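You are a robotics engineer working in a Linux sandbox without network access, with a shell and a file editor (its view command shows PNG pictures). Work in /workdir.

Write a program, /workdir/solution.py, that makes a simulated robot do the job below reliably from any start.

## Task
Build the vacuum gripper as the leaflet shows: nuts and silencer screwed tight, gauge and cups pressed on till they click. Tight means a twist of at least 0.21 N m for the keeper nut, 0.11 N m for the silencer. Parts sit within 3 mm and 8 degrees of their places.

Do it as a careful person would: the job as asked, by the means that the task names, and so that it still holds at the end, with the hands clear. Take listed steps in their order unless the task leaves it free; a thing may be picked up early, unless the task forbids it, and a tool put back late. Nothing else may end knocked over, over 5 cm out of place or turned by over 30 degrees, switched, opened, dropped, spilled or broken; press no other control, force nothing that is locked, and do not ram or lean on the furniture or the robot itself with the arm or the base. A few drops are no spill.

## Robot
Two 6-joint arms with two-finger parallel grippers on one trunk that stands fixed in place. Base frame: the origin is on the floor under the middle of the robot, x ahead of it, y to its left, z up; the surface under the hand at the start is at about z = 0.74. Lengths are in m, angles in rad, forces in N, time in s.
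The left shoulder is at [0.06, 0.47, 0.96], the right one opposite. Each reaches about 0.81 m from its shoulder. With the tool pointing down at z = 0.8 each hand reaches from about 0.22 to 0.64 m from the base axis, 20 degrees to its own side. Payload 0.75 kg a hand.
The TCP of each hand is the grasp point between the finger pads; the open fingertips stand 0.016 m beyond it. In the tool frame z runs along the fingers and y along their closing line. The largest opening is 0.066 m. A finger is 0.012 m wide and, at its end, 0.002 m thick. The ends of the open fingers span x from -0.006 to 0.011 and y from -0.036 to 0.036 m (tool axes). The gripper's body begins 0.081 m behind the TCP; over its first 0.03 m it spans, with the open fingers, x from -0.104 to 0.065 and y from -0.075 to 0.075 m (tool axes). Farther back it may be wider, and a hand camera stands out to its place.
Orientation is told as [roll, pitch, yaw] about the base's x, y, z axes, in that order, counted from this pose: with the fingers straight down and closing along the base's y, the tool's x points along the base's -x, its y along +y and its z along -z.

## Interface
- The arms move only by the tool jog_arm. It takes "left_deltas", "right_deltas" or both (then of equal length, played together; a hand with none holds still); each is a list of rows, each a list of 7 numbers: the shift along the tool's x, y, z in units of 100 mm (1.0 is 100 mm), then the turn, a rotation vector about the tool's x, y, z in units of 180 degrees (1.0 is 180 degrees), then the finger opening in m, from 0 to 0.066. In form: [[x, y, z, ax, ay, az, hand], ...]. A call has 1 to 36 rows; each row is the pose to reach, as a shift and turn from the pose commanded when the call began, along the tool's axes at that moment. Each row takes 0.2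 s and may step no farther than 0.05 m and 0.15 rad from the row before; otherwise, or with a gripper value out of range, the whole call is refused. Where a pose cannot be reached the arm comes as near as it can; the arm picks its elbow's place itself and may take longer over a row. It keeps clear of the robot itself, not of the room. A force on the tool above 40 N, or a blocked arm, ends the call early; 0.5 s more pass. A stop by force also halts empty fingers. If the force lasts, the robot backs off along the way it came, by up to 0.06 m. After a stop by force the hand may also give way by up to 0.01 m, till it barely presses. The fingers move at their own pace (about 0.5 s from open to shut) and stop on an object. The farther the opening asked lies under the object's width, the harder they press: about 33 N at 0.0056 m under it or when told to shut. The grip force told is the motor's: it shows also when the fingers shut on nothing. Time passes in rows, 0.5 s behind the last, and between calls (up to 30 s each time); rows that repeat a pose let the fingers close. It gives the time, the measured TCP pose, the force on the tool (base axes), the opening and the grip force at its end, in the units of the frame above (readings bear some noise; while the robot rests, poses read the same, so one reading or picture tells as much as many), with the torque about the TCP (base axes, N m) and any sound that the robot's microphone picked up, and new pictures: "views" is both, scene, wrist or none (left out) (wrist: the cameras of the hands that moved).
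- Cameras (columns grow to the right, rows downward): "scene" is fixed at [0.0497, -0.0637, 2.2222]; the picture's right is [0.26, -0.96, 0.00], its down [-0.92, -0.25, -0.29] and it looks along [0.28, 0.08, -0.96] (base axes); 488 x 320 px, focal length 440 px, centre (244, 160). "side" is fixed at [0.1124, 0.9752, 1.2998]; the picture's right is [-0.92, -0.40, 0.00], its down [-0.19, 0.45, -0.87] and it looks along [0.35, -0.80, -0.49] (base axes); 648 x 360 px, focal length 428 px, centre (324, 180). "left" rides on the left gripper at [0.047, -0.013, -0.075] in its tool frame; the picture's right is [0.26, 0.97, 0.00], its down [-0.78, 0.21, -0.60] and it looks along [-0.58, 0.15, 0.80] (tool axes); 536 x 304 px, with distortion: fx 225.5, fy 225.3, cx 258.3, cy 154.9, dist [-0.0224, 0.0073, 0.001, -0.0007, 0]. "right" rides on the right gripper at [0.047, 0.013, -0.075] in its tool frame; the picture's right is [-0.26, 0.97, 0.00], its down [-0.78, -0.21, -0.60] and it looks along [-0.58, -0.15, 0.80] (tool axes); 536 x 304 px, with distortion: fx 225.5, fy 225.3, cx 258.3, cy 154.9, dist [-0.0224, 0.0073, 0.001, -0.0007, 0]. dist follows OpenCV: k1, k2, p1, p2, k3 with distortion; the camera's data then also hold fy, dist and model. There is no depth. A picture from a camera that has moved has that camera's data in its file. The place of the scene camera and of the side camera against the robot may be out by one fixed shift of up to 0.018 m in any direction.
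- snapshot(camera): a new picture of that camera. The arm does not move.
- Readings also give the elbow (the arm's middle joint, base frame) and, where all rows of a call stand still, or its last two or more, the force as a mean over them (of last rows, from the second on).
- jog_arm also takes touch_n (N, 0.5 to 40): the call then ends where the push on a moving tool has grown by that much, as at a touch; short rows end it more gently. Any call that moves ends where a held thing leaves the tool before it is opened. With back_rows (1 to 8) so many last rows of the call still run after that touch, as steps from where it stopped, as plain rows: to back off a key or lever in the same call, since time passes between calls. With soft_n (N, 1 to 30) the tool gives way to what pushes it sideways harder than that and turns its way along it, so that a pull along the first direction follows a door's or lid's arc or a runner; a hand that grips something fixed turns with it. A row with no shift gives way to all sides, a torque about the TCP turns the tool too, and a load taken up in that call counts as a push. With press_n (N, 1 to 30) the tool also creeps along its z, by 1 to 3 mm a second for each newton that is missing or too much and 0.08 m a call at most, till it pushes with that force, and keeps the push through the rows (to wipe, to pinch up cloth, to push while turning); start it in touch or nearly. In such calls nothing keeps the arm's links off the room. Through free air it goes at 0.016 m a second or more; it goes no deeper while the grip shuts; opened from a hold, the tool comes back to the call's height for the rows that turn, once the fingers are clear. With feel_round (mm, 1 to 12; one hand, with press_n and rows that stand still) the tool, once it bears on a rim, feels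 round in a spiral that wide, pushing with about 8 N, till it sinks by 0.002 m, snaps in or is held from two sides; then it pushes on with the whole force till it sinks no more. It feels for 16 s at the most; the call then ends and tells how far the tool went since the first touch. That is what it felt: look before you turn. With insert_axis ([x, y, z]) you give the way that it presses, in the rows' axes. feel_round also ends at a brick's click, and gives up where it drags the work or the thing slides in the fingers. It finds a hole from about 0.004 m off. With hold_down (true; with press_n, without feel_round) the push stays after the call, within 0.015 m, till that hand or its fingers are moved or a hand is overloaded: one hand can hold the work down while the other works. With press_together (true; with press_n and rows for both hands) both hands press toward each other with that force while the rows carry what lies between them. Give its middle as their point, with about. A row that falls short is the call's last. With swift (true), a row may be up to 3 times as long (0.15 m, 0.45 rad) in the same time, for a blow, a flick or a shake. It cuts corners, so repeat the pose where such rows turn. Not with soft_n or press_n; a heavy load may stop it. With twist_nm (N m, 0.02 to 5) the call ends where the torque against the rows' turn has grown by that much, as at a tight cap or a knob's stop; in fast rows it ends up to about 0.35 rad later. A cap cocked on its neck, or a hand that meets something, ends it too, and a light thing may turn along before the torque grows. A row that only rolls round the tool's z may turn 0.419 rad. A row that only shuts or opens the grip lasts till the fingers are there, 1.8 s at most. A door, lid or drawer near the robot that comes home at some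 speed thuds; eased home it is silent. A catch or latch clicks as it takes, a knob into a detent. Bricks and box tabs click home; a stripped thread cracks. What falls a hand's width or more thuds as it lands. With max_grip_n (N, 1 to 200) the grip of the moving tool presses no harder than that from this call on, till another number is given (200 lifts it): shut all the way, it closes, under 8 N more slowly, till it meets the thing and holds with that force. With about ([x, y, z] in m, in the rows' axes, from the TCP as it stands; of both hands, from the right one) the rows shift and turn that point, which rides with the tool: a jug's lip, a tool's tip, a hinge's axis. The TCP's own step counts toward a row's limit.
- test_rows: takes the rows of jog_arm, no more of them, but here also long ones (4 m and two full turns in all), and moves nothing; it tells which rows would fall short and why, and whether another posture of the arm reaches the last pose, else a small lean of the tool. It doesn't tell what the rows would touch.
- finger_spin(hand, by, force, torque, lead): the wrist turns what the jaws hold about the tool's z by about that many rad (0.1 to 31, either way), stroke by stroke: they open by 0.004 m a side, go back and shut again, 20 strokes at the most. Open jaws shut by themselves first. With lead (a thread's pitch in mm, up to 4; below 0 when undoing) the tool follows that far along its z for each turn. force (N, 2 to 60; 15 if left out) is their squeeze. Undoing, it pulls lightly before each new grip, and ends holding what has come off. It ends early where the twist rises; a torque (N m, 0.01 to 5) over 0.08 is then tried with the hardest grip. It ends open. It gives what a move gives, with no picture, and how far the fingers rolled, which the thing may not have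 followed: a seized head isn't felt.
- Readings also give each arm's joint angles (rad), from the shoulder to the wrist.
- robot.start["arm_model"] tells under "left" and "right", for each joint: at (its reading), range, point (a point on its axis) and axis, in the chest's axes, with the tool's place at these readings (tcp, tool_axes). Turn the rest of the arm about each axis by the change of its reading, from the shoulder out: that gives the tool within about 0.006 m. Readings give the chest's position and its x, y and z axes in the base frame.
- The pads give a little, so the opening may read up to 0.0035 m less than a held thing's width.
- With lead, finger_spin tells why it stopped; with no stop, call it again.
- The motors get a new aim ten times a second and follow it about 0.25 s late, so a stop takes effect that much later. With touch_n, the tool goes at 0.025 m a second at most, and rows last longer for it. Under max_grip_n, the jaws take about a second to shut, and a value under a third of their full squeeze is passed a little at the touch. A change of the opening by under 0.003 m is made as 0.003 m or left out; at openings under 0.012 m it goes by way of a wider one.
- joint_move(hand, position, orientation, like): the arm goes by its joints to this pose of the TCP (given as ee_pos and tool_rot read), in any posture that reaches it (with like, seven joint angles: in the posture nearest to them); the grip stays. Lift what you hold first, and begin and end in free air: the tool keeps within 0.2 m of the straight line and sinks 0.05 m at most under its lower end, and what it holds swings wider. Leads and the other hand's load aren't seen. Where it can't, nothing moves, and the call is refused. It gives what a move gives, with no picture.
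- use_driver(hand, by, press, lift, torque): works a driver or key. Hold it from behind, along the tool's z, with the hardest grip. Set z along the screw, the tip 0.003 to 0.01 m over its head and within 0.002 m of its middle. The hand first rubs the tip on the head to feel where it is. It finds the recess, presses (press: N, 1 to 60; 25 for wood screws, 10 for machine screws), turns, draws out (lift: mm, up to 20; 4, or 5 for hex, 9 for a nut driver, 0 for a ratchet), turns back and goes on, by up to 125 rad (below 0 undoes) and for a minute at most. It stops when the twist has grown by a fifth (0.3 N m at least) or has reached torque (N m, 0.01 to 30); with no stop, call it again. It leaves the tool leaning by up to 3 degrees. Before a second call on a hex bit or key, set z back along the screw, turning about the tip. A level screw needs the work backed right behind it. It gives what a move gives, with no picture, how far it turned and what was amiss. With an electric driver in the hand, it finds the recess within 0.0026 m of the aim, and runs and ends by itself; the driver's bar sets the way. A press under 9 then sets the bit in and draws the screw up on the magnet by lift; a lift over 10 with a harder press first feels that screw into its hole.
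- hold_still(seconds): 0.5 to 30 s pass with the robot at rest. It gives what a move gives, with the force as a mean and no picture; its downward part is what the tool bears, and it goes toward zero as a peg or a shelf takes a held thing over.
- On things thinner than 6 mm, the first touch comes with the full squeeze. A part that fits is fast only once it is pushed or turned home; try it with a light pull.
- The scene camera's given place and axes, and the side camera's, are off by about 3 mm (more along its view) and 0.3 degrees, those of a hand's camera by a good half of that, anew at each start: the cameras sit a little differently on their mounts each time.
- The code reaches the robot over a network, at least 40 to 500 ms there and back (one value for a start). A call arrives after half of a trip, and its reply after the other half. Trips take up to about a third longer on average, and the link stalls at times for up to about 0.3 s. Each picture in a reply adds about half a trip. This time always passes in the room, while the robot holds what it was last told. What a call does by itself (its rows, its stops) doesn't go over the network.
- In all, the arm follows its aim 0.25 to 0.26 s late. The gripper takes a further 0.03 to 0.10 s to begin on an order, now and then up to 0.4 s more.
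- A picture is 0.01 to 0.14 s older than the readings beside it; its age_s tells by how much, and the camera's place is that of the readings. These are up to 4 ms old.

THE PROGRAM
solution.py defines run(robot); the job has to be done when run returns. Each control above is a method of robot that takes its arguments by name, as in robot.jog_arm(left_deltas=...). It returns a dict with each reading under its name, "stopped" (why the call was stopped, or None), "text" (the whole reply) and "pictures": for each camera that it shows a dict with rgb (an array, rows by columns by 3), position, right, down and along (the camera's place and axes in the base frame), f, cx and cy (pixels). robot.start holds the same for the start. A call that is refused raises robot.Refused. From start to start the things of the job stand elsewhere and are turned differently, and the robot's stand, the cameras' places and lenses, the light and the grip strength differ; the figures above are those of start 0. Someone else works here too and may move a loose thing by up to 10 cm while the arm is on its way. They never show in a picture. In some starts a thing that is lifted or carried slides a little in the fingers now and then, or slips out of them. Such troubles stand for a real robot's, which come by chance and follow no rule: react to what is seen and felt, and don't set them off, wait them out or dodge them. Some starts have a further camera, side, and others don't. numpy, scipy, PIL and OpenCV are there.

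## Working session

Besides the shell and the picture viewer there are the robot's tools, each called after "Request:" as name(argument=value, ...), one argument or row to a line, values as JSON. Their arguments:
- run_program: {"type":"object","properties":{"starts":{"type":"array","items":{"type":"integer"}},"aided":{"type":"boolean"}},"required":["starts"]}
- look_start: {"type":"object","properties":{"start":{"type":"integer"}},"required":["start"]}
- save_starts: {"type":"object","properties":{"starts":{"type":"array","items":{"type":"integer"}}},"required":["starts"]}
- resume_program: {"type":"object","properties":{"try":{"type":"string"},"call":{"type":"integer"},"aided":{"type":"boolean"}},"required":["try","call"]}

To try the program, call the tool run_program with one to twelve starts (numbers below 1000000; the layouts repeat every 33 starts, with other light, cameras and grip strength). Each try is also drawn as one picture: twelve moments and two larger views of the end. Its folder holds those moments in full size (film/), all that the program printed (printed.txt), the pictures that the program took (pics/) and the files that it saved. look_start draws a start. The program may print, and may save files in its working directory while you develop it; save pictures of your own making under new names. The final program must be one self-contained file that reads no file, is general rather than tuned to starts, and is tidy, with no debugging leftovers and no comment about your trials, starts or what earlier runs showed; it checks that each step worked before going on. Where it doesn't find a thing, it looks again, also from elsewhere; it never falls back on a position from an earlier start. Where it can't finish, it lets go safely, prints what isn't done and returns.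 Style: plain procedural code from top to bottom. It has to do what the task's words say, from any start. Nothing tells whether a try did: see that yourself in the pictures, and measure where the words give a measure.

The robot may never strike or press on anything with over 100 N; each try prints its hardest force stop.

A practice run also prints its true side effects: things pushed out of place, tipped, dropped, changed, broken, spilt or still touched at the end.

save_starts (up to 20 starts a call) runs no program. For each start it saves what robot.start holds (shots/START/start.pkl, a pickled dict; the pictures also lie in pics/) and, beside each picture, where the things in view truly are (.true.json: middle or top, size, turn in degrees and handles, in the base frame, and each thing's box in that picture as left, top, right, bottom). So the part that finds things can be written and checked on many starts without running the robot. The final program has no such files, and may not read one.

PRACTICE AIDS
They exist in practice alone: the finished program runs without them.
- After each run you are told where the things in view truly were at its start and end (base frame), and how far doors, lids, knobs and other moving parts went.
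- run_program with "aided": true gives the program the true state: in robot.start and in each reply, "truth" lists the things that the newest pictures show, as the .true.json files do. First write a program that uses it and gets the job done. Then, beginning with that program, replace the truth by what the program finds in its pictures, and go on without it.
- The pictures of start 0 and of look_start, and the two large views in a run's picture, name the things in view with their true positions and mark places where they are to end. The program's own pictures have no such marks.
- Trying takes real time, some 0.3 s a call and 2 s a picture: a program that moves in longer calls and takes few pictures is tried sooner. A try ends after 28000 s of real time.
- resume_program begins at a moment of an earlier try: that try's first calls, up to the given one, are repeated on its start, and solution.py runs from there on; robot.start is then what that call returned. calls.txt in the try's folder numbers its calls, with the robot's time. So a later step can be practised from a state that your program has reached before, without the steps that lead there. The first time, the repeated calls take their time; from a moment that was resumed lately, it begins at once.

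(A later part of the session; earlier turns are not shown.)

```bash
cd /workdir; cat src/a_base.py src/b_shapes.py
```

```text
import math

import cv2
import numpy as np
from scipy.spatial.transform import Rotation

UP = np.array([0.0, 0.0, 1.0])
DOWN = np.diag([-1.0, 1.0, -1.0])
JOINTS = [0, 1, 3, 4, 5, 6]
TABLE = 0.74
OPEN = 0.066
STIFFNESS = np.array([100, 265, 235, 72, 72, 30])

world = {}


# ---------------------------------------------------------------- geometry

def unit(v):
    return v / (np.linalg.norm(v, axis=-1, keepdims=True) + 1e-12)


def turn(vector):
    return cv2.Rodrigues(np.asarray(vector, float))[0]


def turn_vector(R):
    return Rotation.from_matrix(R).as_rotvec()


def about_y(a):
    c, s = math.cos(a), math.sin(a)
    return np.array([[c, 0, s], [0, 1, 0], [-s, 0, c]])


def about_z(a):
    c, s = math.cos(a), math.sin(a)
    return np.array([[c, -s, 0], [s, c, 0], [0, 0, 1]])


def pose(p, R=np.eye(3)):
    T = np.eye(4)
    T[:3, :3], T[:3, 3] = R, p
    return T


def inverse(T):
    return pose(-T[:3, :3].T @ T[:3, 3], T[:3, :3].T)


def apply(T, points):
    return np.asarray(points) @ T[:3, :3].T + T[:3, 3]


def shifted(T, d):
    return pose(T[:3, 3] + d, T[:3, :3])


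def nudged(T, d, centre):
    """T shifted by d[:3] and turned by d[3:] about centre."""
    R = turn(d[3:])
    return pose(R @ (T[:3, 3] - centre) + centre + d[:3], R @ T[:3, :3])


def between(A, B, s):
    R = A[:3, :3] @ turn(s * turn_vector(A[:3, :3].T @ B[:3, :3]))
    return pose(A[:3, 3] + s * (B[:3, 3] - A[:3, 3]), R)


def apart(A, B):
    return np.linalg.norm(A[:3, 3] - B[:3, 3]), np.linalg.norm(turn_vector(A[:3, :3].T @ B[:3, :3]))


def wrap(a):
    return (a + math.pi) % (2 * math.pi) - math.pi


def hand_axes(heading, lean):
    """Fingers closing level and leaning by lean from straight down toward heading."""
    return about_z(heading) @ about_y(-lean) @ DOWN


# -------------------------------------------------------------- kinematics

def make_arm(name, start):
    model = start["arm_model"][name]
    points = np.array(model["point"]) + np.round(start["chest position"], 3)
    at = np.array(model["at"])[JOINTS]
    sign = float(np.sign(model["axis"][0][2]))
    upper = (about_z(sign * at[0]) @ about_y(at[1])).T @ (points[3] - points[1])
    arm = {
        "name": name, "sign": sign, "side": float(np.sign(points[1][1])), "shoulder": points[1], "upper": upper * [1, 0, 1],
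        "fore": np.linalg.norm(points[5] - points[3]),
        "tool": np.linalg.norm(np.array(model["tcp"]) - model["point"][5]),
        "range": np.array(model["range"])[JOINTS],
        "q": at, "way": np.zeros(6), "grip": OPEN, "opening": OPEN, "held": None,
        "offsets": np.zeros(6), "slot": slice(4, 16) if name == "left" else slice(16, 28),
    }
    arm["command"] = at - lag(at, arm["way"])
    picture = start["pictures"][name]
    arm["mount"] = arm["given mount"] = inverse(read_pose(arm, start)) @ camera_pose(picture)
    return arm


def read_pose(arm, reply):
    R = Rotation.from_euler("xyz", reply[arm["name"] + "_tool_rot"]).as_matrix() @ DOWN
    return pose(reply[arm["name"] + "_ee_pos"], R)


def camera_pose(picture):
    axes = np.array([picture["right"], picture["down"], picture["along"]], float).T
    return pose(picture["position"], Rotation.from_matrix(axes).as_matrix())


def chain(arm, q):
    """The tool's pose and each joint's axis and a point on it."""
    s = arm["sign"]
    R0 = about_z(s * q[0])
    elbow = arm["shoulder"] + R0 @ about_y(q[1]) @ arm["upper"]
    R2 = R0 @ about_y(q[1] + q[2])
    wrist = elbow + arm["fore"] * R2[:, 2]
    R4 = R2 @ about_z(s * q[3]) @ about_y(q[4])
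    R = R4 @ about_z(s * q[5])
    axes = np.array([s * UP, R0[:, 1], R0[:, 1], s * R2[:, 2], R4[:, 1], s * R[:, 2]])
    points = np.array([arm["shoulder"], arm["shoulder"], elbow, wrist, wrist, wrist])
    return pose(wrist + arm["tool"] * R[:, 2], R), axes, points


def forward(arm, q):
    return chain(arm, q)[0]


def jacobian(arm, q, point=None):
    T, axes, points = chain(arm, q)
    return np.vstack([np.cross(axes, (T[:3, 3] if point is None else point) - points).T, axes.T])


def solve(arm, T):
    """The joint angles (elbow up, wrist bent down) that give the tool's pose T, or None."""
    s = arm["sign"]
    x, y, z = T[:3, 3] - arm["tool"] * T[:3, 2] - arm["shoulder"]
    a, b = math.hypot(arm["upper"][0], arm["upper"][2]), arm["fore"]
    crank = math.atan2(arm["upper"][0], arm["upper"][2])
    c = (x * x + y * y + z * z - a * a - b * b) / (2 * a * b)
    if abs(c) > 1:
        return None
    bend = math.acos(c)
    waist = math.atan2(y, x)
    shoulder = math.atan2(math.hypot(x, y), z) - math.atan2(b * math.sin(bend), a + b * c) - crank
    W = (about_z(waist) @ about_y(shoulder + bend + crank)).T @ T[:3, :3]
    return np.array([s * waist, shoulder, bend + crank, s * math.atan2(W[1, 2], W[0, 2]),
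                     math.acos(min(1.0, max(-1.0, W[2, 2]))), s * math.atan2(W[2, 1], -W[2, 0])])


def hand_pose(arm):
    """Where the tool truly is: the joints' readings with their offsets."""
    return forward(arm, arm["q"] + arm["offsets"])


def friction(q):
    return np.array([0.0026, 0.005 + 0.58 * sag(q)[1], 0.0075, 0.0025, 0.0045, 0.0035])


def sag(q):
    tip = math.sin(q[1] + q[2]) * math.cos(q[4]) + math.cos(q[1] + q[2]) * math.sin(q[4]) * math.cos(q[3])
    return np.array([0, 0.02 * math.sin(q[1]) + 0.008 * math.cos(q[1]) + 0.01 * math.sin(q[1] + q[2]) + 0.002 * tip,
                     0.008 * math.sin(q[1] + q[2]), -0.007 * math.sin(q[1] + q[2]) * math.sin(q[4]) * math.sin(q[3]),
                     0.007 * (math.cos(q[1] + q[2]) * math.sin(q[4]) + math.sin(q[1] + q[2]) * math.cos(q[4]) * math.cos(q[3])), 0])


def lag(q, way):
    """How far each joint rests from its command after last moving the way given."""
    return sag(q) - 0.9 * way * friction(q)
# ------------------------------------------------- shapes of the parts, in mm

def turned_shape(profile, marks=(), contrast=0):
    """A round body from its (height, radius) profile. Its outline shows as edges, and so do the circles marks,
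    given as (height, radius, contrast); contrast is 1 where it is brighter outside, -1 where darker, 0 for either."""
    corners = np.array(profile, float).reshape(-1, 2) / 1000
    marks = {(z / 1000, r / 1000): sign for z, r, sign in marks}
    shape = {"square": False, "slices": np.zeros((0, 3)), "lines": [], "rings": [], "walls": []}
    if len(corners):
        z, r = corners.T
        heights = np.unique(np.concatenate([z, np.arange(z[0], z[-1], 0.001)]))
        radii = np.maximum(np.interp(heights - 1e-7, z, r), np.interp(heights + 1e-7, z, r))
        shape["slices"] = np.column_stack([heights, radii, radii])
        sides = np.diff(np.vstack([(z[0], 0), corners, (z[-1], 0)]), axis=0)
        normals = unit(sides * [1, -1])
        for corner, below, above in zip(map(tuple, corners), normals, normals[1:]):
            if corner in marks or below[0] * above[1] > below[1] * above[0]:
                shape["rings"].append((*corner, marks.get(corner, contrast), below, above, corner in marks))
                marks.pop(corner, None)
        shape["walls"] = [(*a, *b, contrast) for a, b in zip(corners, corners[1:]) if b[0] - a[0] > 0.0035]
    shape["rings"] += [(*corner, sign, (0, 1), (0, 1), True) for corner, sign in marks.items()]
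    return shape


def box_shape(half_x, half_y, low, high, contrast=None):
    """A box whose top outline shows as edges, unless contrast is None."""
    x, y, z = half_x / 1000, half_y / 1000, high / 1000
    heights = np.linspace(low, high, 6) / 1000
    lines = [((s * x, -y, z), (s * x, y, z), (s, 0, 0), contrast) for s in (-1, 1)]
    lines += [((-x, s * y, z), (x, s * y, z), (0, s, 0), contrast) for s in (-1, 1)]
    return {"square": True, "slices": np.array([(h, x, y) for h in heights]), "rings": [], "walls": [],
            "lines": [] if contrast is None else lines}


def at_mm(x, y, z=0.0):
    return pose(np.array([x, y, z]) / 1000)


BLADE = np.array([(8, 0, 18), (-3, 0, 18), (8, 3, 18), (-3, 3, 18), (23, 2, -40), (24, 20, -40),
                  (-18, 0, -40), (-25, 0, -75), (24, 2, -66), (24, 30, -60), (-25, 30, -75)]) / 1000
KNUCKLE = np.array([(x, y, z) for y in (4, 42) for x, z in ((25, -47), (31, -52), (34, -60), (31, -70), (0, -75), (10, -50))]) / 1000

PLATE_TOP = 0.787
PORT = turned_shape([], [(0, 7.9, 1)])
STUD = turned_shape([(0, 4), (20, 4), (21, 3)], [(0, 4, -1), (21, 3, 0)], -1)
RING = turned_shape([(0, 12.5), (5.5, 12.5)], [(5.5, 12.5, -1), (5.5, 9.6, 1)])
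NIPPLE = turned_shape([(9.5, 4.9), (12.5, 4.9)], [(12.5, 4.9, -1)], -1)
PORTS = [(x, y) for x in (40, -40) for y in (70, -70)]
STUDS = [(40, 0), (-40, 0)]
PLATE = ([(box_shape(61.8, 144.9, -30, 0, 0), np.eye(4)), (RING, at_mm(0, -118)), (NIPPLE, at_mm(0, 118))]
         + [(STUD, at_mm(x, y)) for x, y in STUDS] + [(PORT, at_mm(x, y)) for x, y in PORTS])
BAR = ([(box_shape(18, 90, 0, 10, 0), np.eye(4)), (turned_shape([], [(10, 4.65, 0)]), np.eye(4))]
       + [(turned_shape([], [(10, 12.3, 0)]), at_mm(0, y)) for y in (70, -70)])

# Each material's colours against the table's, as logarithms (red over green, blue over green, brightness), and their spreads.
MATERIALS = {
    "table": [(0, 0, -0.15, 0.03, 0.03, 0.35)],
    "grey": [(0.15, -0.11, -0.15, 0.05, 0.05, 0.35)],
    "white": [(0.23, -0.22, 0.45, 0.05, 0.05, 0.22)],
    "black": [(0.2, -0.15, -1.05, 0.08, 0.08, 0.22), (0.02, 0, -1.3, 0.08, 0.06, 0.2)],
    "blue": [(-0.38, 0.3, -0.8, 0.12, 0.09, 0.3)],
    "bronze": [(0.5, -0.62, -0.28, 0.08, 0.14, 0.2), (0.36, -0.45, -0.65, 0.09, 0.14, 0.25)],
    "orange": [(0.82, -0.82, -0.15, 0.1, 0.14, 0.3)],
    "green": [(-0.45, -0.58, -0.2, 0.17, 0.17, 0.4)],
    "red": [(0.7, -0.1, -0.8, 0.2, 0.1, 0.4)],
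}
SHADE = {name: number for number, name in enumerate(MATERIALS)}


def box_corners(half_x, half_y, low, high):
    return np.array([(x, y, z) for x in (-half_x, half_x) for y in (-half_y, half_y) for z in (low, high)]) / 1000


def flat_kind(name, model, corners, points, material):
    """A thing known by the colour of its level top at these points."""
    paint = np.array([(*np.array(point) / 1000, 0, 0, 1, SHADE[material]) for point in points])
    return {"name": name, "model": model, "corners": corners, "paint": paint, "round": False, "even": False,
            "rests": [pose(np.zeros(3), about_z(a)) for a in np.radians(np.arange(0, 180, 7.5))]}


def round_kind(name, profile, marks, bands):
    """A turned part. bands give its colours as (height, radius, height, radius, material); it rests on any wide face of its hull."""
    ring = [about_z(a) for a in np.radians(np.arange(0, 360, 30))]
    paint = []
    for z0, r0, z1, r1, material in bands:
        n = max(1, round(math.hypot(z1 - z0, r1 - r0) / 6))
        for z, r in np.linspace((z0, r0), (z1, r1), 2 * n + 1)[1::2]:
            paint += [(*R @ (r, 0, z) / 1000, *R @ (z1 - z0, 0, r0 - r1) * r / n, SHADE[material]) for R in ring]
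    corners = np.array([R @ (r, 0, z) / 1000 for z, r in profile for R in ring])
    height = profile[-1][0]
    even = profile == [(round(height - z, 1), r) for z, r in profile[::-1]]
    hull = cv2.convexHull(np.float32([(side * r, z) for z, r in profile for side in (1, -1)]))[:, 0]
    rests = [np.eye(4)]
    for dr, dz in np.roll(hull, -1, 0) - hull:
        if math.hypot(dr, dz) > 12 and (dz > 0 or (dz == 0 and dr < 0 and not even)):
            tilt = about_y(math.atan2(dz, dr))
            rest = pose(-tilt[:, 2] * [height / 2000, 0, 0] - UP * (corners @ tilt[2]).min(), tilt)
            rests += [pose(np.zeros(3), about_z(a)) @ rest for a in np.radians(np.arange(0, (180 if even else 360) if dz else 1, 20))]
    return {"name": name, "model": [(turned_shape(profile, marks), np.eye(4))], "corners": corners, "paint": np.array(paint),
            "round": True, "even": even, "rests": rests}


def part_kind(kind, count, steps, hold, width, seat, entry, joint):
    """steps: (half length, radius, top) of the upright blocks that enclose it; hold: the height at which it is gripped;
    seat: the height of its foot over the plate when it is home; entry: how far above that it first meets its mate."""
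    return dict(kind, count=count, steps=np.array(steps) / 1000, height=steps[-1][2] / 1000, hold=hold / 1000, width=width / 1000,
                seat=seat, entry=entry / 1000, joint=joint)


MANIFOLD = flat_kind("manifold", PLATE, np.vstack([box_corners(79, 165, 0, 10), box_corners(62, 145, 47, 47)]),
                     [(x, y, 47) for x in (-55, -15, 15, 55) for y in (-138, -100, -35, 35, 100, 138)], "black")
KINDS = {kind["name"]: kind for kind in (
    part_kind(flat_kind("bar", BAR, box_corners(18, 90, 0, 10),
                        [(x, y, 10) for x in (-14, 14) for y in (-86, -50, -30, -10, 10, 30, 50, 86)], "orange"),
              2, [(75, 21, 10)], 10, 36, 4, 36, "loose"),
    part_kind(round_kind("cup", [(0, 10.4), (10, 10.4), (18.4, 23), (22.6, 23), (26, 17), (35, 24), (36, 24)], [(36, 24, 0)],
                         [(18.4, 23, 22.6, 23, "red"), (26, 17, 35, 24, "red"), (36, 24, 36, 6, "red")]),
              4, [(0, 24, 36)], 28, 47, 40, 10, "snap"),
    part_kind(round_kind("cartridge", [(0, 7.9), (1.2, 9), (30.8, 9), (32, 7.9)], [(32, 7.9, 0)],
                         [(0, 0, 0, 8, "green"), (1, 9, 31, 9, "green"), (32, 8, 32, 0, "green")]),
              1, [(0, 9, 32)], 31, 18, -12, 17.5, "tight"),
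    part_kind(round_kind("nut", [(0, 8.5), (7.4, 8.5), (7.4, 14.5), (21, 14.5)], [(21, 14.5, 0), (21, 4.2, 1)],
                         [(7.4, 9, 7.4, 14.5, "black"), (7.4, 14.5, 21, 14.5, "black"), (21, 14.5, 21, 0, "black")]),
              2, [(0, 15, 21)], 17, 29, 13.5, 7.5, "thread"),
    part_kind(round_kind("gauge", [(0, 11), (12.7, 11), (12.7, 19), (25.6, 19), (27.5, 17.2)], [(27.5, 17.2, -1)],
                         [(12.7, 12, 12.7, 19, "blue"), (12.7, 19, 25.6, 19, "blue"), (27.5, 16, 27.5, 3, "white")]),
              1, [(0, 19, 27.5)], 21, 37.5, 3, 10, "snap"),
    part_kind(round_kind("silencer", [(0, 16.8), (19.5, 16.8), (19.5, 16.5), (35.4, 16.5), (37.5, 14.4)], [],
                         [(0, 12, 0, 16.8, "grey"), (0, 16.8, 35.4, 16.5, "grey"), (37.5, 15, 37.5, 0, "white")]),
              1, [(0, 17, 37.5)], 28, 33, 0.5, 21, "thread"),
    part_kind(round_kind("filter", [(0, 6), (1, 7), (29, 7), (30, 6)], [(30, 6, 0)],
                         [(0, 0, 0, 6, "bronze"), (1, 7, 29, 7, "bronze"), (30, 6, 30, 0, "bronze")]),
              4, [(0, 7, 30)], 29, 14, -14, 14, "tight"),
    part_kind(round_kind("stem", [(0, 15), (3, 15), (3, 11), (38.5, 11), (40, 9.5), (40, 5), (49, 5), (50, 3.8)],
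                         [(3, 15, 0), (38.5, 11, 0), (50, 3.8, 0)],
                         [(0, 8, 0, 15, "grey"), (3, 15, 3, 11, "grey"), (3, 11, 38.5, 11, "grey"), (40, 11, 40, 0, "grey")]),
              4, [(0, 15, 3), (0, 11, 40), (0, 6, 50)], 30, 22, 0, 17, "loose"))}
```

```bash
cd /workdir; cat src/c_edges.py src/ca_colour.py
```

```text
# ------------------------------------------------- fitting outlines to pictures

def make_view(name, picture):
    """A camera's picture freed of distortion, with its pinhole matrix."""
    K = np.array([[picture["f"], 0, picture["cx"]], [0, picture.get("fy", picture["f"]), picture["cy"]], [0, 0, 1]])
    rgb = np.ascontiguousarray(picture["rgb"])
    if picture.get("dist") is not None:
        u, v = cv2.initUndistortRectifyMap(K, np.array(picture["dist"], float), None, K, rgb.shape[1::-1], cv2.CV_32F)
        rgb = cv2.remap(rgb, u, v, cv2.INTER_CUBIC, borderMode=cv2.BORDER_REPLICATE)
    free = np.zeros(rgb.shape[:2], np.uint8)
    free[4:-4, 4:-4] = 1
    return {"name": name, "rgb": rgb.astype(np.float32), "K": K, "free": free, "T": camera_pose(picture)}


def pixels(view, points):
    """Where points given in the camera's frame lie in its picture."""
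    K = view["K"]
    return points[..., :2] / np.maximum(points[..., 2:], 0.004) * [K[0, 0], K[1, 1]] + K[:2, 2]


def sample(image, uv):
    uv = np.asarray(uv, np.float32)
    flat = uv.reshape(-1, uv.shape[-2], 2)
    values = cv2.remap(image, flat, None, cv2.INTER_LINEAR, borderMode=cv2.BORDER_REPLICATE)
    return values.reshape(uv.shape[:-1] + image.shape[2:])


def in_sight(view, points):
    h, w = view["free"].shape
    u, v = np.moveaxis(np.rint(pixels(view, points)), -1, 0)
    return (view["free"][v.clip(0, h - 1).astype(int), u.clip(0, w - 1).astype(int)] > 0) & (points[..., 2] > 0.03)


def mask_hull(view, points, margin):
    hull = cv2.convexHull(np.rint(pixels(view, points)).astype(np.int32))
    cv2.fillConvexPoly(view["free"], hull, 0)
    cv2.polylines(view["free"], [hull], True, 0, 2 * margin)


def behind(points, bodies):
    """Which of the points the bodies, (shape, pose) in the camera's frame, hide."""
    hidden = np.zeros(len(points), bool)
    for shape, T in bodies:
        if len(shape["slices"]) == 0:
            continue
        eye = inverse(T)[:3, 3]
        local = apply(inverse(T), points)
        z, half_x, half_y = shape["slices"].T
        rise = (eye[2] - local[:, 2])[:, None]
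        s = (z - local[:, 2:]) / np.where(abs(rise) < 1e-6, 1e-6, rise)
        x = abs(local[:, :1] + s * (eye[0] - local[:, :1]))
        y = abs(local[:, 1:2] + s * (eye[1] - local[:, 1:2]))
        inside = (x < half_x - 0.0004) & (y < half_y - 0.0004) if shape["square"] else np.hypot(x, y) < half_x - 0.0004
        hidden |= (inside & (s > 0) & (s < 1) & (abs(z - local[:, 2:]) > 0.0004)).any(1)
    return hidden


def shape_edges(shape, eye, step):
    """Rows of (point, direction, way out, contrast) along a shape's edges as seen from eye, in its own frame."""
    parts = [np.zeros((0, 10))]
    lines = list(shape["lines"])
    for z, r, contrast, below, above, marked in shape["rings"]:
        a = np.linspace(0, 2 * math.pi, max(12, int(2 * math.pi * r / step)), endpoint=False)
        c, s, o = np.cos(a), np.sin(a), np.zeros(len(a))
        seen = [n[0] * (eye[0] * c + eye[1] * s - r) + n[1] * (eye[2] - z) > 0 for n in (below, above)]
        shown = seen[0] | seen[1] if marked else seen[0] != seen[1]
        parts.append(np.column_stack([r * c, r * s, z + o, -s, c, o, c, s, o, contrast + o])[shown])
    for z0, r0, z1, r1, contrast in shape["walls"]:
        reach = (r0 + (r1 - r0) / (z1 - z0) * (eye[2] - z0)) / (math.hypot(eye[0], eye[1]) + 1e-9)
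        for side in (-1, 1) if abs(reach) < 0.9 else ():
            out = about_z(math.atan2(eye[1], eye[0]) + side * math.acos(reach))[:, 0]
            lines.append((r0 * out + z0 * UP, r1 * out + z1 * UP, out, contrast))
    for a, b, out, contrast in lines:
        a, b = np.asarray(a, float), np.asarray(b, float)
        n = min(40, max(1, int(np.linalg.norm(b - a) / step)))
        points = a + np.outer((np.arange(n) + 0.5) / n, b - a)
        parts.append(np.column_stack([points, np.tile([*unit(b - a), *out, contrast], (n, 1))]))
    return np.vstack(parts)


def visible_edges(view, model, T, others=()):
    """The model's edge points in sight, with the edges' normals in the picture and their contrasts."""
    bodies = [(shape, T @ local) for shape, local in model]
    rows = []
    for shape, B in bodies:
        edges = shape_edges(shape, inverse(B)[:3, 3], 2.5 * max(B[2, 3], 0.07) / view["K"][0, 0])
        R = B[:3, :3]
        rows.append(np.column_stack([apply(B, edges[:, :3]), edges[:, 3:6] @ R.T, edges[:, 6:9] @ R.T, edges[:, 9]]))
    rows = np.vstack(rows)
    rows = rows[in_sight(view, rows[:, :3])]
    rows = rows[~behind(rows[:, :3], bodies + list(others))]
    points = rows[:, :3]
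    uv = pixels(view, points)
    normals = unit((pixels(view, points + 1e-4 * rows[:, 3:6]) - uv)[:, ::-1] * [1, -1])
    normals *= np.where(((pixels(view, points + 1e-4 * rows[:, 6:9]) - uv) * normals).sum(1) < 0, -1, 1)[:, None]
    return points, normals, rows[:, 9]


def edge_strength(slope, level, contrast):
    """From 0 to 1: how clearly a colour slope is an edge (contrast 1: brighter outside, -1: darker, 0: either)."""
    size = np.where(contrast == 0, np.sqrt((slope ** 2).mean(-1)), np.maximum(0, contrast * slope.mean(-1)))
    size = (size / (1.0 + 0.018 * level)) ** 2
    return size / (1 + size)


def edge_maps(view):
    """Edge strengths for 12 directions of the normal, first for either contrast and then for brighter outside."""
    if "maps" not in view:
        smooth = cv2.GaussianBlur(view["rgb"], (0, 0), 0.9)
        dx, dy = cv2.Sobel(smooth, -1, 1, 0, scale=0.125), cv2.Sobel(smooth, -1, 0, 1, scale=0.125)
        floor = (1.5 + 0.027 * smooth.mean(2)) ** 2 + (dx * dx + dy * dy).mean(2)
        xx, xy, yy = (dx * dx).mean(2) / floor, (dx * dy).mean(2) / floor, (dy * dy).mean(2) / floor
        either, signed = [], []
        for k in range(12):
            c, s = math.cos(k * math.pi / 6), math.sin(k * math.pi / 6)
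            either.append((c * c * xx + 2 * c * s * xy + s * s * yy) ** 2 * view["free"] if k < 6 else either[k - 6])
            signed.append(either[k] * (c * dx.mean(2) + s * dy.mean(2) > 0))
        view["maps"] = {0: np.array(either + signed, np.float32)}
    return view["maps"]


def blurred_maps(view, blur):
    maps = edge_maps(view)
    if blur not in maps:
        kernel = np.ones((blur + 1 | 1, blur + 1 | 1), np.uint8)
        maps[blur] = np.array([cv2.GaussianBlur(cv2.dilate(m, kernel), (0, 0), blur / 2) for m in maps[0]])
    return maps[blur]


def pixel_jacobian(view, points, centre, spread):
    """How each point moves in the picture with each column of spread, a shift and a turn about centre."""
    motion = spread[None, :3] + np.cross(spread[3:].T[None], (points - centre)[:, None]).transpose(0, 2, 1)
    scale = np.array([view["K"][0, 0], view["K"][1, 1]])[None, :, None] / points[:, 2, None, None]
    return scale * (motion[:, :2] - (points[:, :2] / points[:, 2:])[:, :, None] * motion[:, 2:])


def rough_fits(view, model, T, spread, others, count):
    """Up to count likely offsets of the model from T, in units of spread's columns, by drawing ever closer lots."""
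    points, normals, contrast = visible_edges(view, model, T, others)
    if len(points) < 8:
        return []
    rng = np.random.default_rng(1)
    pick = rng.permutation(len(points))[:160]
    points, normals, contrast = points[pick], normals[pick], contrast[pick]
    way = np.rint(np.arctan2(normals[:, 1], normals[:, 0]) * 6 / math.pi + 6 * (contrast < 0)).astype(int) % 12
    layer = way + 12 * (contrast != 0)
    J = pixel_jacobian(view, points, T[:3, 3], spread)
    across = np.einsum("ni,nik->nk", normals, J)
    stiffness = across.T @ across / len(points)
    h, w = view["free"].shape
    lots = rng.normal(size=(2500, spread.shape[1])) * 1.3
    for blur in (4, 2, 0):
        twists = lots @ spread.T
        turned = np.einsum("mij,nj->mni", Rotation.from_rotvec(twists[:, 3:]).as_matrix(), points - T[:3, 3])
        uv = np.rint(pixels(view, turned + T[:3, 3] + twists[:, None, :3]))
        seen = blurred_maps(view, blur)[layer, uv[..., 1].clip(0, h - 1).astype(int), uv[..., 0].clip(0, w - 1).astype(int)]
        order = np.argsort(0.004 * (lots ** 2).sum(1) - seen.mean(1))
        best = []
        for lot in lots[order[:400]]:
            if len(best) < (12 if blur else count) and all((lot - b) @ stiffness @ (lot - b) > 3 + blur for b in best):
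                best.append(lot)
        root = np.linalg.cholesky(np.linalg.inv(stiffness * len(lot) / (0.8 * blur + 0.1) ** 2 + 2 * np.eye(len(lot))))
        lots = np.repeat(best, 150, 0) + rng.normal(size=(150 * len(best), len(lot))) @ root.T
    return best


def nearest_edges(view, uv, normals, contrast, reach):
    """For each point the distance along its normal to the likeliest edge, and that edge's strength."""
    steps = np.arange(-reach - 2, reach + 2.01, 0.5)
    line = uv[:, None] + steps[None, :, None] * normals[:, None]
    along = (normals[:, ::-1] * [1, -1])[:, None]
    profile = sum(sample(view["rgb"], line + k * along) for k in (-1.0, 0.0, 1.0)) / 3
    slope = (2 * (profile[:, 3:-1] - profile[:, 1:-3]) + profile[:, 4:] - profile[:, :-4]) / 4
    steps = steps[2:-2]
    size = np.where(contrast[:, None] == 0, np.sqrt((slope ** 2).mean(2)), contrast[:, None] * slope.mean(2))
    strength = edge_strength(slope, profile[:, 2:-2].mean(2), contrast[:, None])
    peak = np.zeros(size.shape, bool)
    peak[:, 1:-1] = (size[:, 1:-1] >= size[:, :-2]) & (size[:, 1:-1] > size[:, 2:])
    k = np.argmax(peak * strength * np.exp(-0.5 * (steps / (0.7 * reach)) ** 2), 1).clip(1, len(steps) - 2)
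    i = np.arange(len(uv))
    a, b, c = size[i, k - 1], size[i, k], size[i, k + 1]
    return steps[k] + 0.25 * ((a - c) / np.minimum(a - 2 * b + c, -1e-6)).clip(-1, 1), strength[i, k] * peak[i, k]


def fine_fit(view, model, T, spread, others, lot):
    """The model's pose that best joins the picture's edges with the expectation T, with measures of the fit."""
    for reach, slack in ((4, 2.0), (3, 1.2), (2, 0.7), (2, 0.5), (2, 0.5)):
        B = nudged(T, spread @ lot, T[:3, 3])
        points, normals, contrast = visible_edges(view, model, B, others)
        if len(points) < 8:
            return None
        offset, strength = nearest_edges(view, pixels(view, points), normals, contrast, reach)
        full = np.einsum("ni,nik->nk", normals, pixel_jacobian(view, points, B[:3, 3], np.eye(6)))
        J, step = full @ spread, np.zeros(len(lot))
        for _ in range(3):
            miss = offset - J @ step
            weight = strength ** 2 / (1 + (miss / (1.5 * slack)) ** 2) ** 2 / (2 * slack) ** 2
            H = (J.T * weight) @ J + np.eye(len(lot))
            step = np.linalg.solve(H, J.T @ (weight * offset) - lot)
        lot = lot + step
    met = strength * np.exp(-0.5 * (miss / 0.7) ** 2)
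    return {"T": nudged(T, spread @ lot, T[:3, 3]), "match": met.mean(), "count": met.sum(), "surprise": lot @ lot,
            "information": (full.T * weight) @ full, "covariance": spread @ np.linalg.solve(H, spread.T)}


def fit(view, model, T, spread, others=(), tries=3):
    """The best fit of the model near its expected pose T in the camera's frame, or None."""
    lots = [np.zeros(spread.shape[1])] + (rough_fits(view, model, T, spread, others, tries) if tries else [])
    fits = [f for f in (fine_fit(view, model, T, spread, others, lot) for lot in lots) if f]
    return max(fits, key=lambda f: f["count"] * f["match"] ** 0.5 - 0.3 * f["surprise"], default=None)
# ---------------------------------------------------- telling things by colour

def shades(view):
    """For each material, how likely each pixel shows it; grey takes in white."""
    if "shades" not in view:
        colours = view["rgb"][view["free"] > 0][::5]
        blue = colours[(colours[:, 2] > 1.3 * colours[:, 0] + 3) & (colours[:, 2] > colours[:, 1]) & (colours[:, 1] > colours[:, 0])]
        tables = world.setdefault("table colours", {})
        if len(blue) > 0.15 * len(colours) or view["name"] not in tables:
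            tables[view["name"]] = np.median(blue if len(blue) else colours, 0)
        logs = np.log((cv2.GaussianBlur(view["rgb"], (0, 0), 0.5).clip(0) + 8) / (tables[view["name"]] + 8))
        features = logs[..., [0, 2, 1]] - logs[..., 1:2] * np.float32([1, 1, 0])
        maps = np.array([sum(np.exp(-0.5 * (((features - tint[:3]) / tint[3:]) ** 2).sum(2)) / tint[3:].prod() for tint in np.float32(tints))
                         for tints in MATERIALS.values()])
        maps /= maps.sum(0) + 1
        maps[SHADE["grey"]] += maps[SHADE["white"]]
        view["shades"] = maps * view["free"]
    return view["shades"]


def cover(view, points, materials=MATERIALS):
    """Takes these materials out of account where the picture shows a known body with these corners."""
    points = apply(inverse(view["T"]), points)
    if points[:, 2].max() > 0.02:
        mask, hull = np.zeros(view["free"].shape, np.uint8), cv2.convexHull(np.rint(pixels(view, points)).astype(np.int32))
        cv2.fillConvexPoly(mask, hull, 1)
        cv2.polylines(mask, [hull], True, 1, 3)
        for material in materials:
            shades(view)[SHADE[material]][mask > 0] = 0


def shade_at(view, material, uv):
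    h, w = view["free"].shape
    return shades(view)[material, np.rint(uv[..., 1]).clip(0, h - 1).astype(int), np.rint(uv[..., 0]).clip(0, w - 1).astype(int)]


def colour_fit(view, kind, T, reach=0.0):
    """The best place within reach of T for a thing by the colours on it and around it, as (score, pose)."""
    B, paint = inverse(view["T"]) @ T, kind["paint"]
    points = apply(B, paint[:, :3])
    weight = np.maximum(0, -(paint[:, 3:6] @ B[:3, :3].T * unit(points)).sum(1))
    points, materials, weight = points[weight > 0], paint[weight > 0, 6].astype(int), weight[weight > 0]
    hull = cv2.convexHull(pixels(view, apply(B, kind["corners"])).astype(np.float32))[:, 0]
    sides = np.roll(hull, -1, 0) - hull
    around = hull + sides / 2 + 1.7 * unit(sides[:, ::-1] * [1, -1])
    around = np.vstack([around - sides / 3, around, around + sides / 3])
    lengths = np.tile(np.linalg.norm(sides, axis=1), 3)
    steps = np.linspace(-reach, reach, 9 if reach else 1)
    shifts = np.array([(x, y, 0) for x in steps for y in steps])
    centre = points.mean(0) if len(points) else B[:3, 3]
    moves = (pixels(view, centre + shifts @ view["T"][:3, :3]) - pixels(view, centre))[:, None]
    inside = shade_at(view, materials, pixels(view, points) + moves) @ weight / (weight.sum() + 1e-9)
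    outside = shade_at(view, int(paint[-1, 6]), around + moves) @ lengths / (lengths.sum() + 1e-9)
    score = inside - 0.6 * outside
    best = np.argmax(score - 2 * np.linalg.norm(shifts, axis=1))
    return score[best], shifted(T, shifts[best])


def floor_under(points):
    """The height of the table or the plate under each point."""
    if "plate" not in world:
        return np.full(points.shape[:-1], TABLE)
    local = abs(apply(inverse(world["plate"]), points))
    return np.where((local[..., 0] < 0.062) & (local[..., 1] < 0.145), world["plate"][2, 3], TABLE)


def inset(points):
    """How far each point lies inside the table's outline."""
    corners = world["table"]
    inward = unit((np.roll(corners, -1, 0) - corners)[:, ::-1] * [-1, 1])
    return (points[..., :2] @ inward.T - (corners * inward).sum(1)).min(-1)


def level_grid(centre, radius):
    steps = np.arange(-radius, radius, 0.003)
    x, y = np.meshgrid(centre[0] + steps, centre[1] + steps)
    return np.stack([x, y, np.full(x.shape, TABLE)], -1)


def from_above(view, material, points):
    return shade_at(view, material, pixels(view, apply(inverse(view["T"]), points)))


def seek(view, kind, centre, radius, count):
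    """Likely poses of a thing around centre, best first, as (score, pose): at up to count places, the best few for each."""
    grid = level_grid(centre, radius)
    grid[..., 2] = floor_under(grid)
    size, height = np.linalg.norm(kind["corners"][:, :2], axis=1).max(), kind["corners"][:, 2].max()
    materials = set(kind["paint"][:, 6].astype(int))
    seen = np.max([from_above(view, material, grid + 0.7 * height * UP) for material in materials], 0) * (inset(grid) > 0)
    blur = (0.6 if kind["round"] else 0.4) * size / 0.003
    blob = cv2.GaussianBlur(seen, (0, 0), blur) - 0.7 * cv2.GaussianBlur(seen, (0, 0), 2.5 * blur)
    peaks = (blob == cv2.dilate(blob, np.ones((5, 5)))) & (blob > 0.04)
    poses = []
    for point in grid[peaks][np.argsort(-blob[peaks])[:count]]:
        fits = sorted((colour_fit(view, kind, shifted(rest, point), 0.006 + 0.2 * size) for rest in kind["rests"]), key=lambda f: -f[0])
        upright = [f for f in fits[3:] if f[1][2, 2] > 0.99 and kind["round"]]
        poses += [colour_fit(view, kind, T, 0.002 + 0.03 * size) for _, T in fits[:3] + upright]
    return sorted(poses, key=lambda f: -f[0] - 0.08 * (f[1][2, 2] > 0.99))
```

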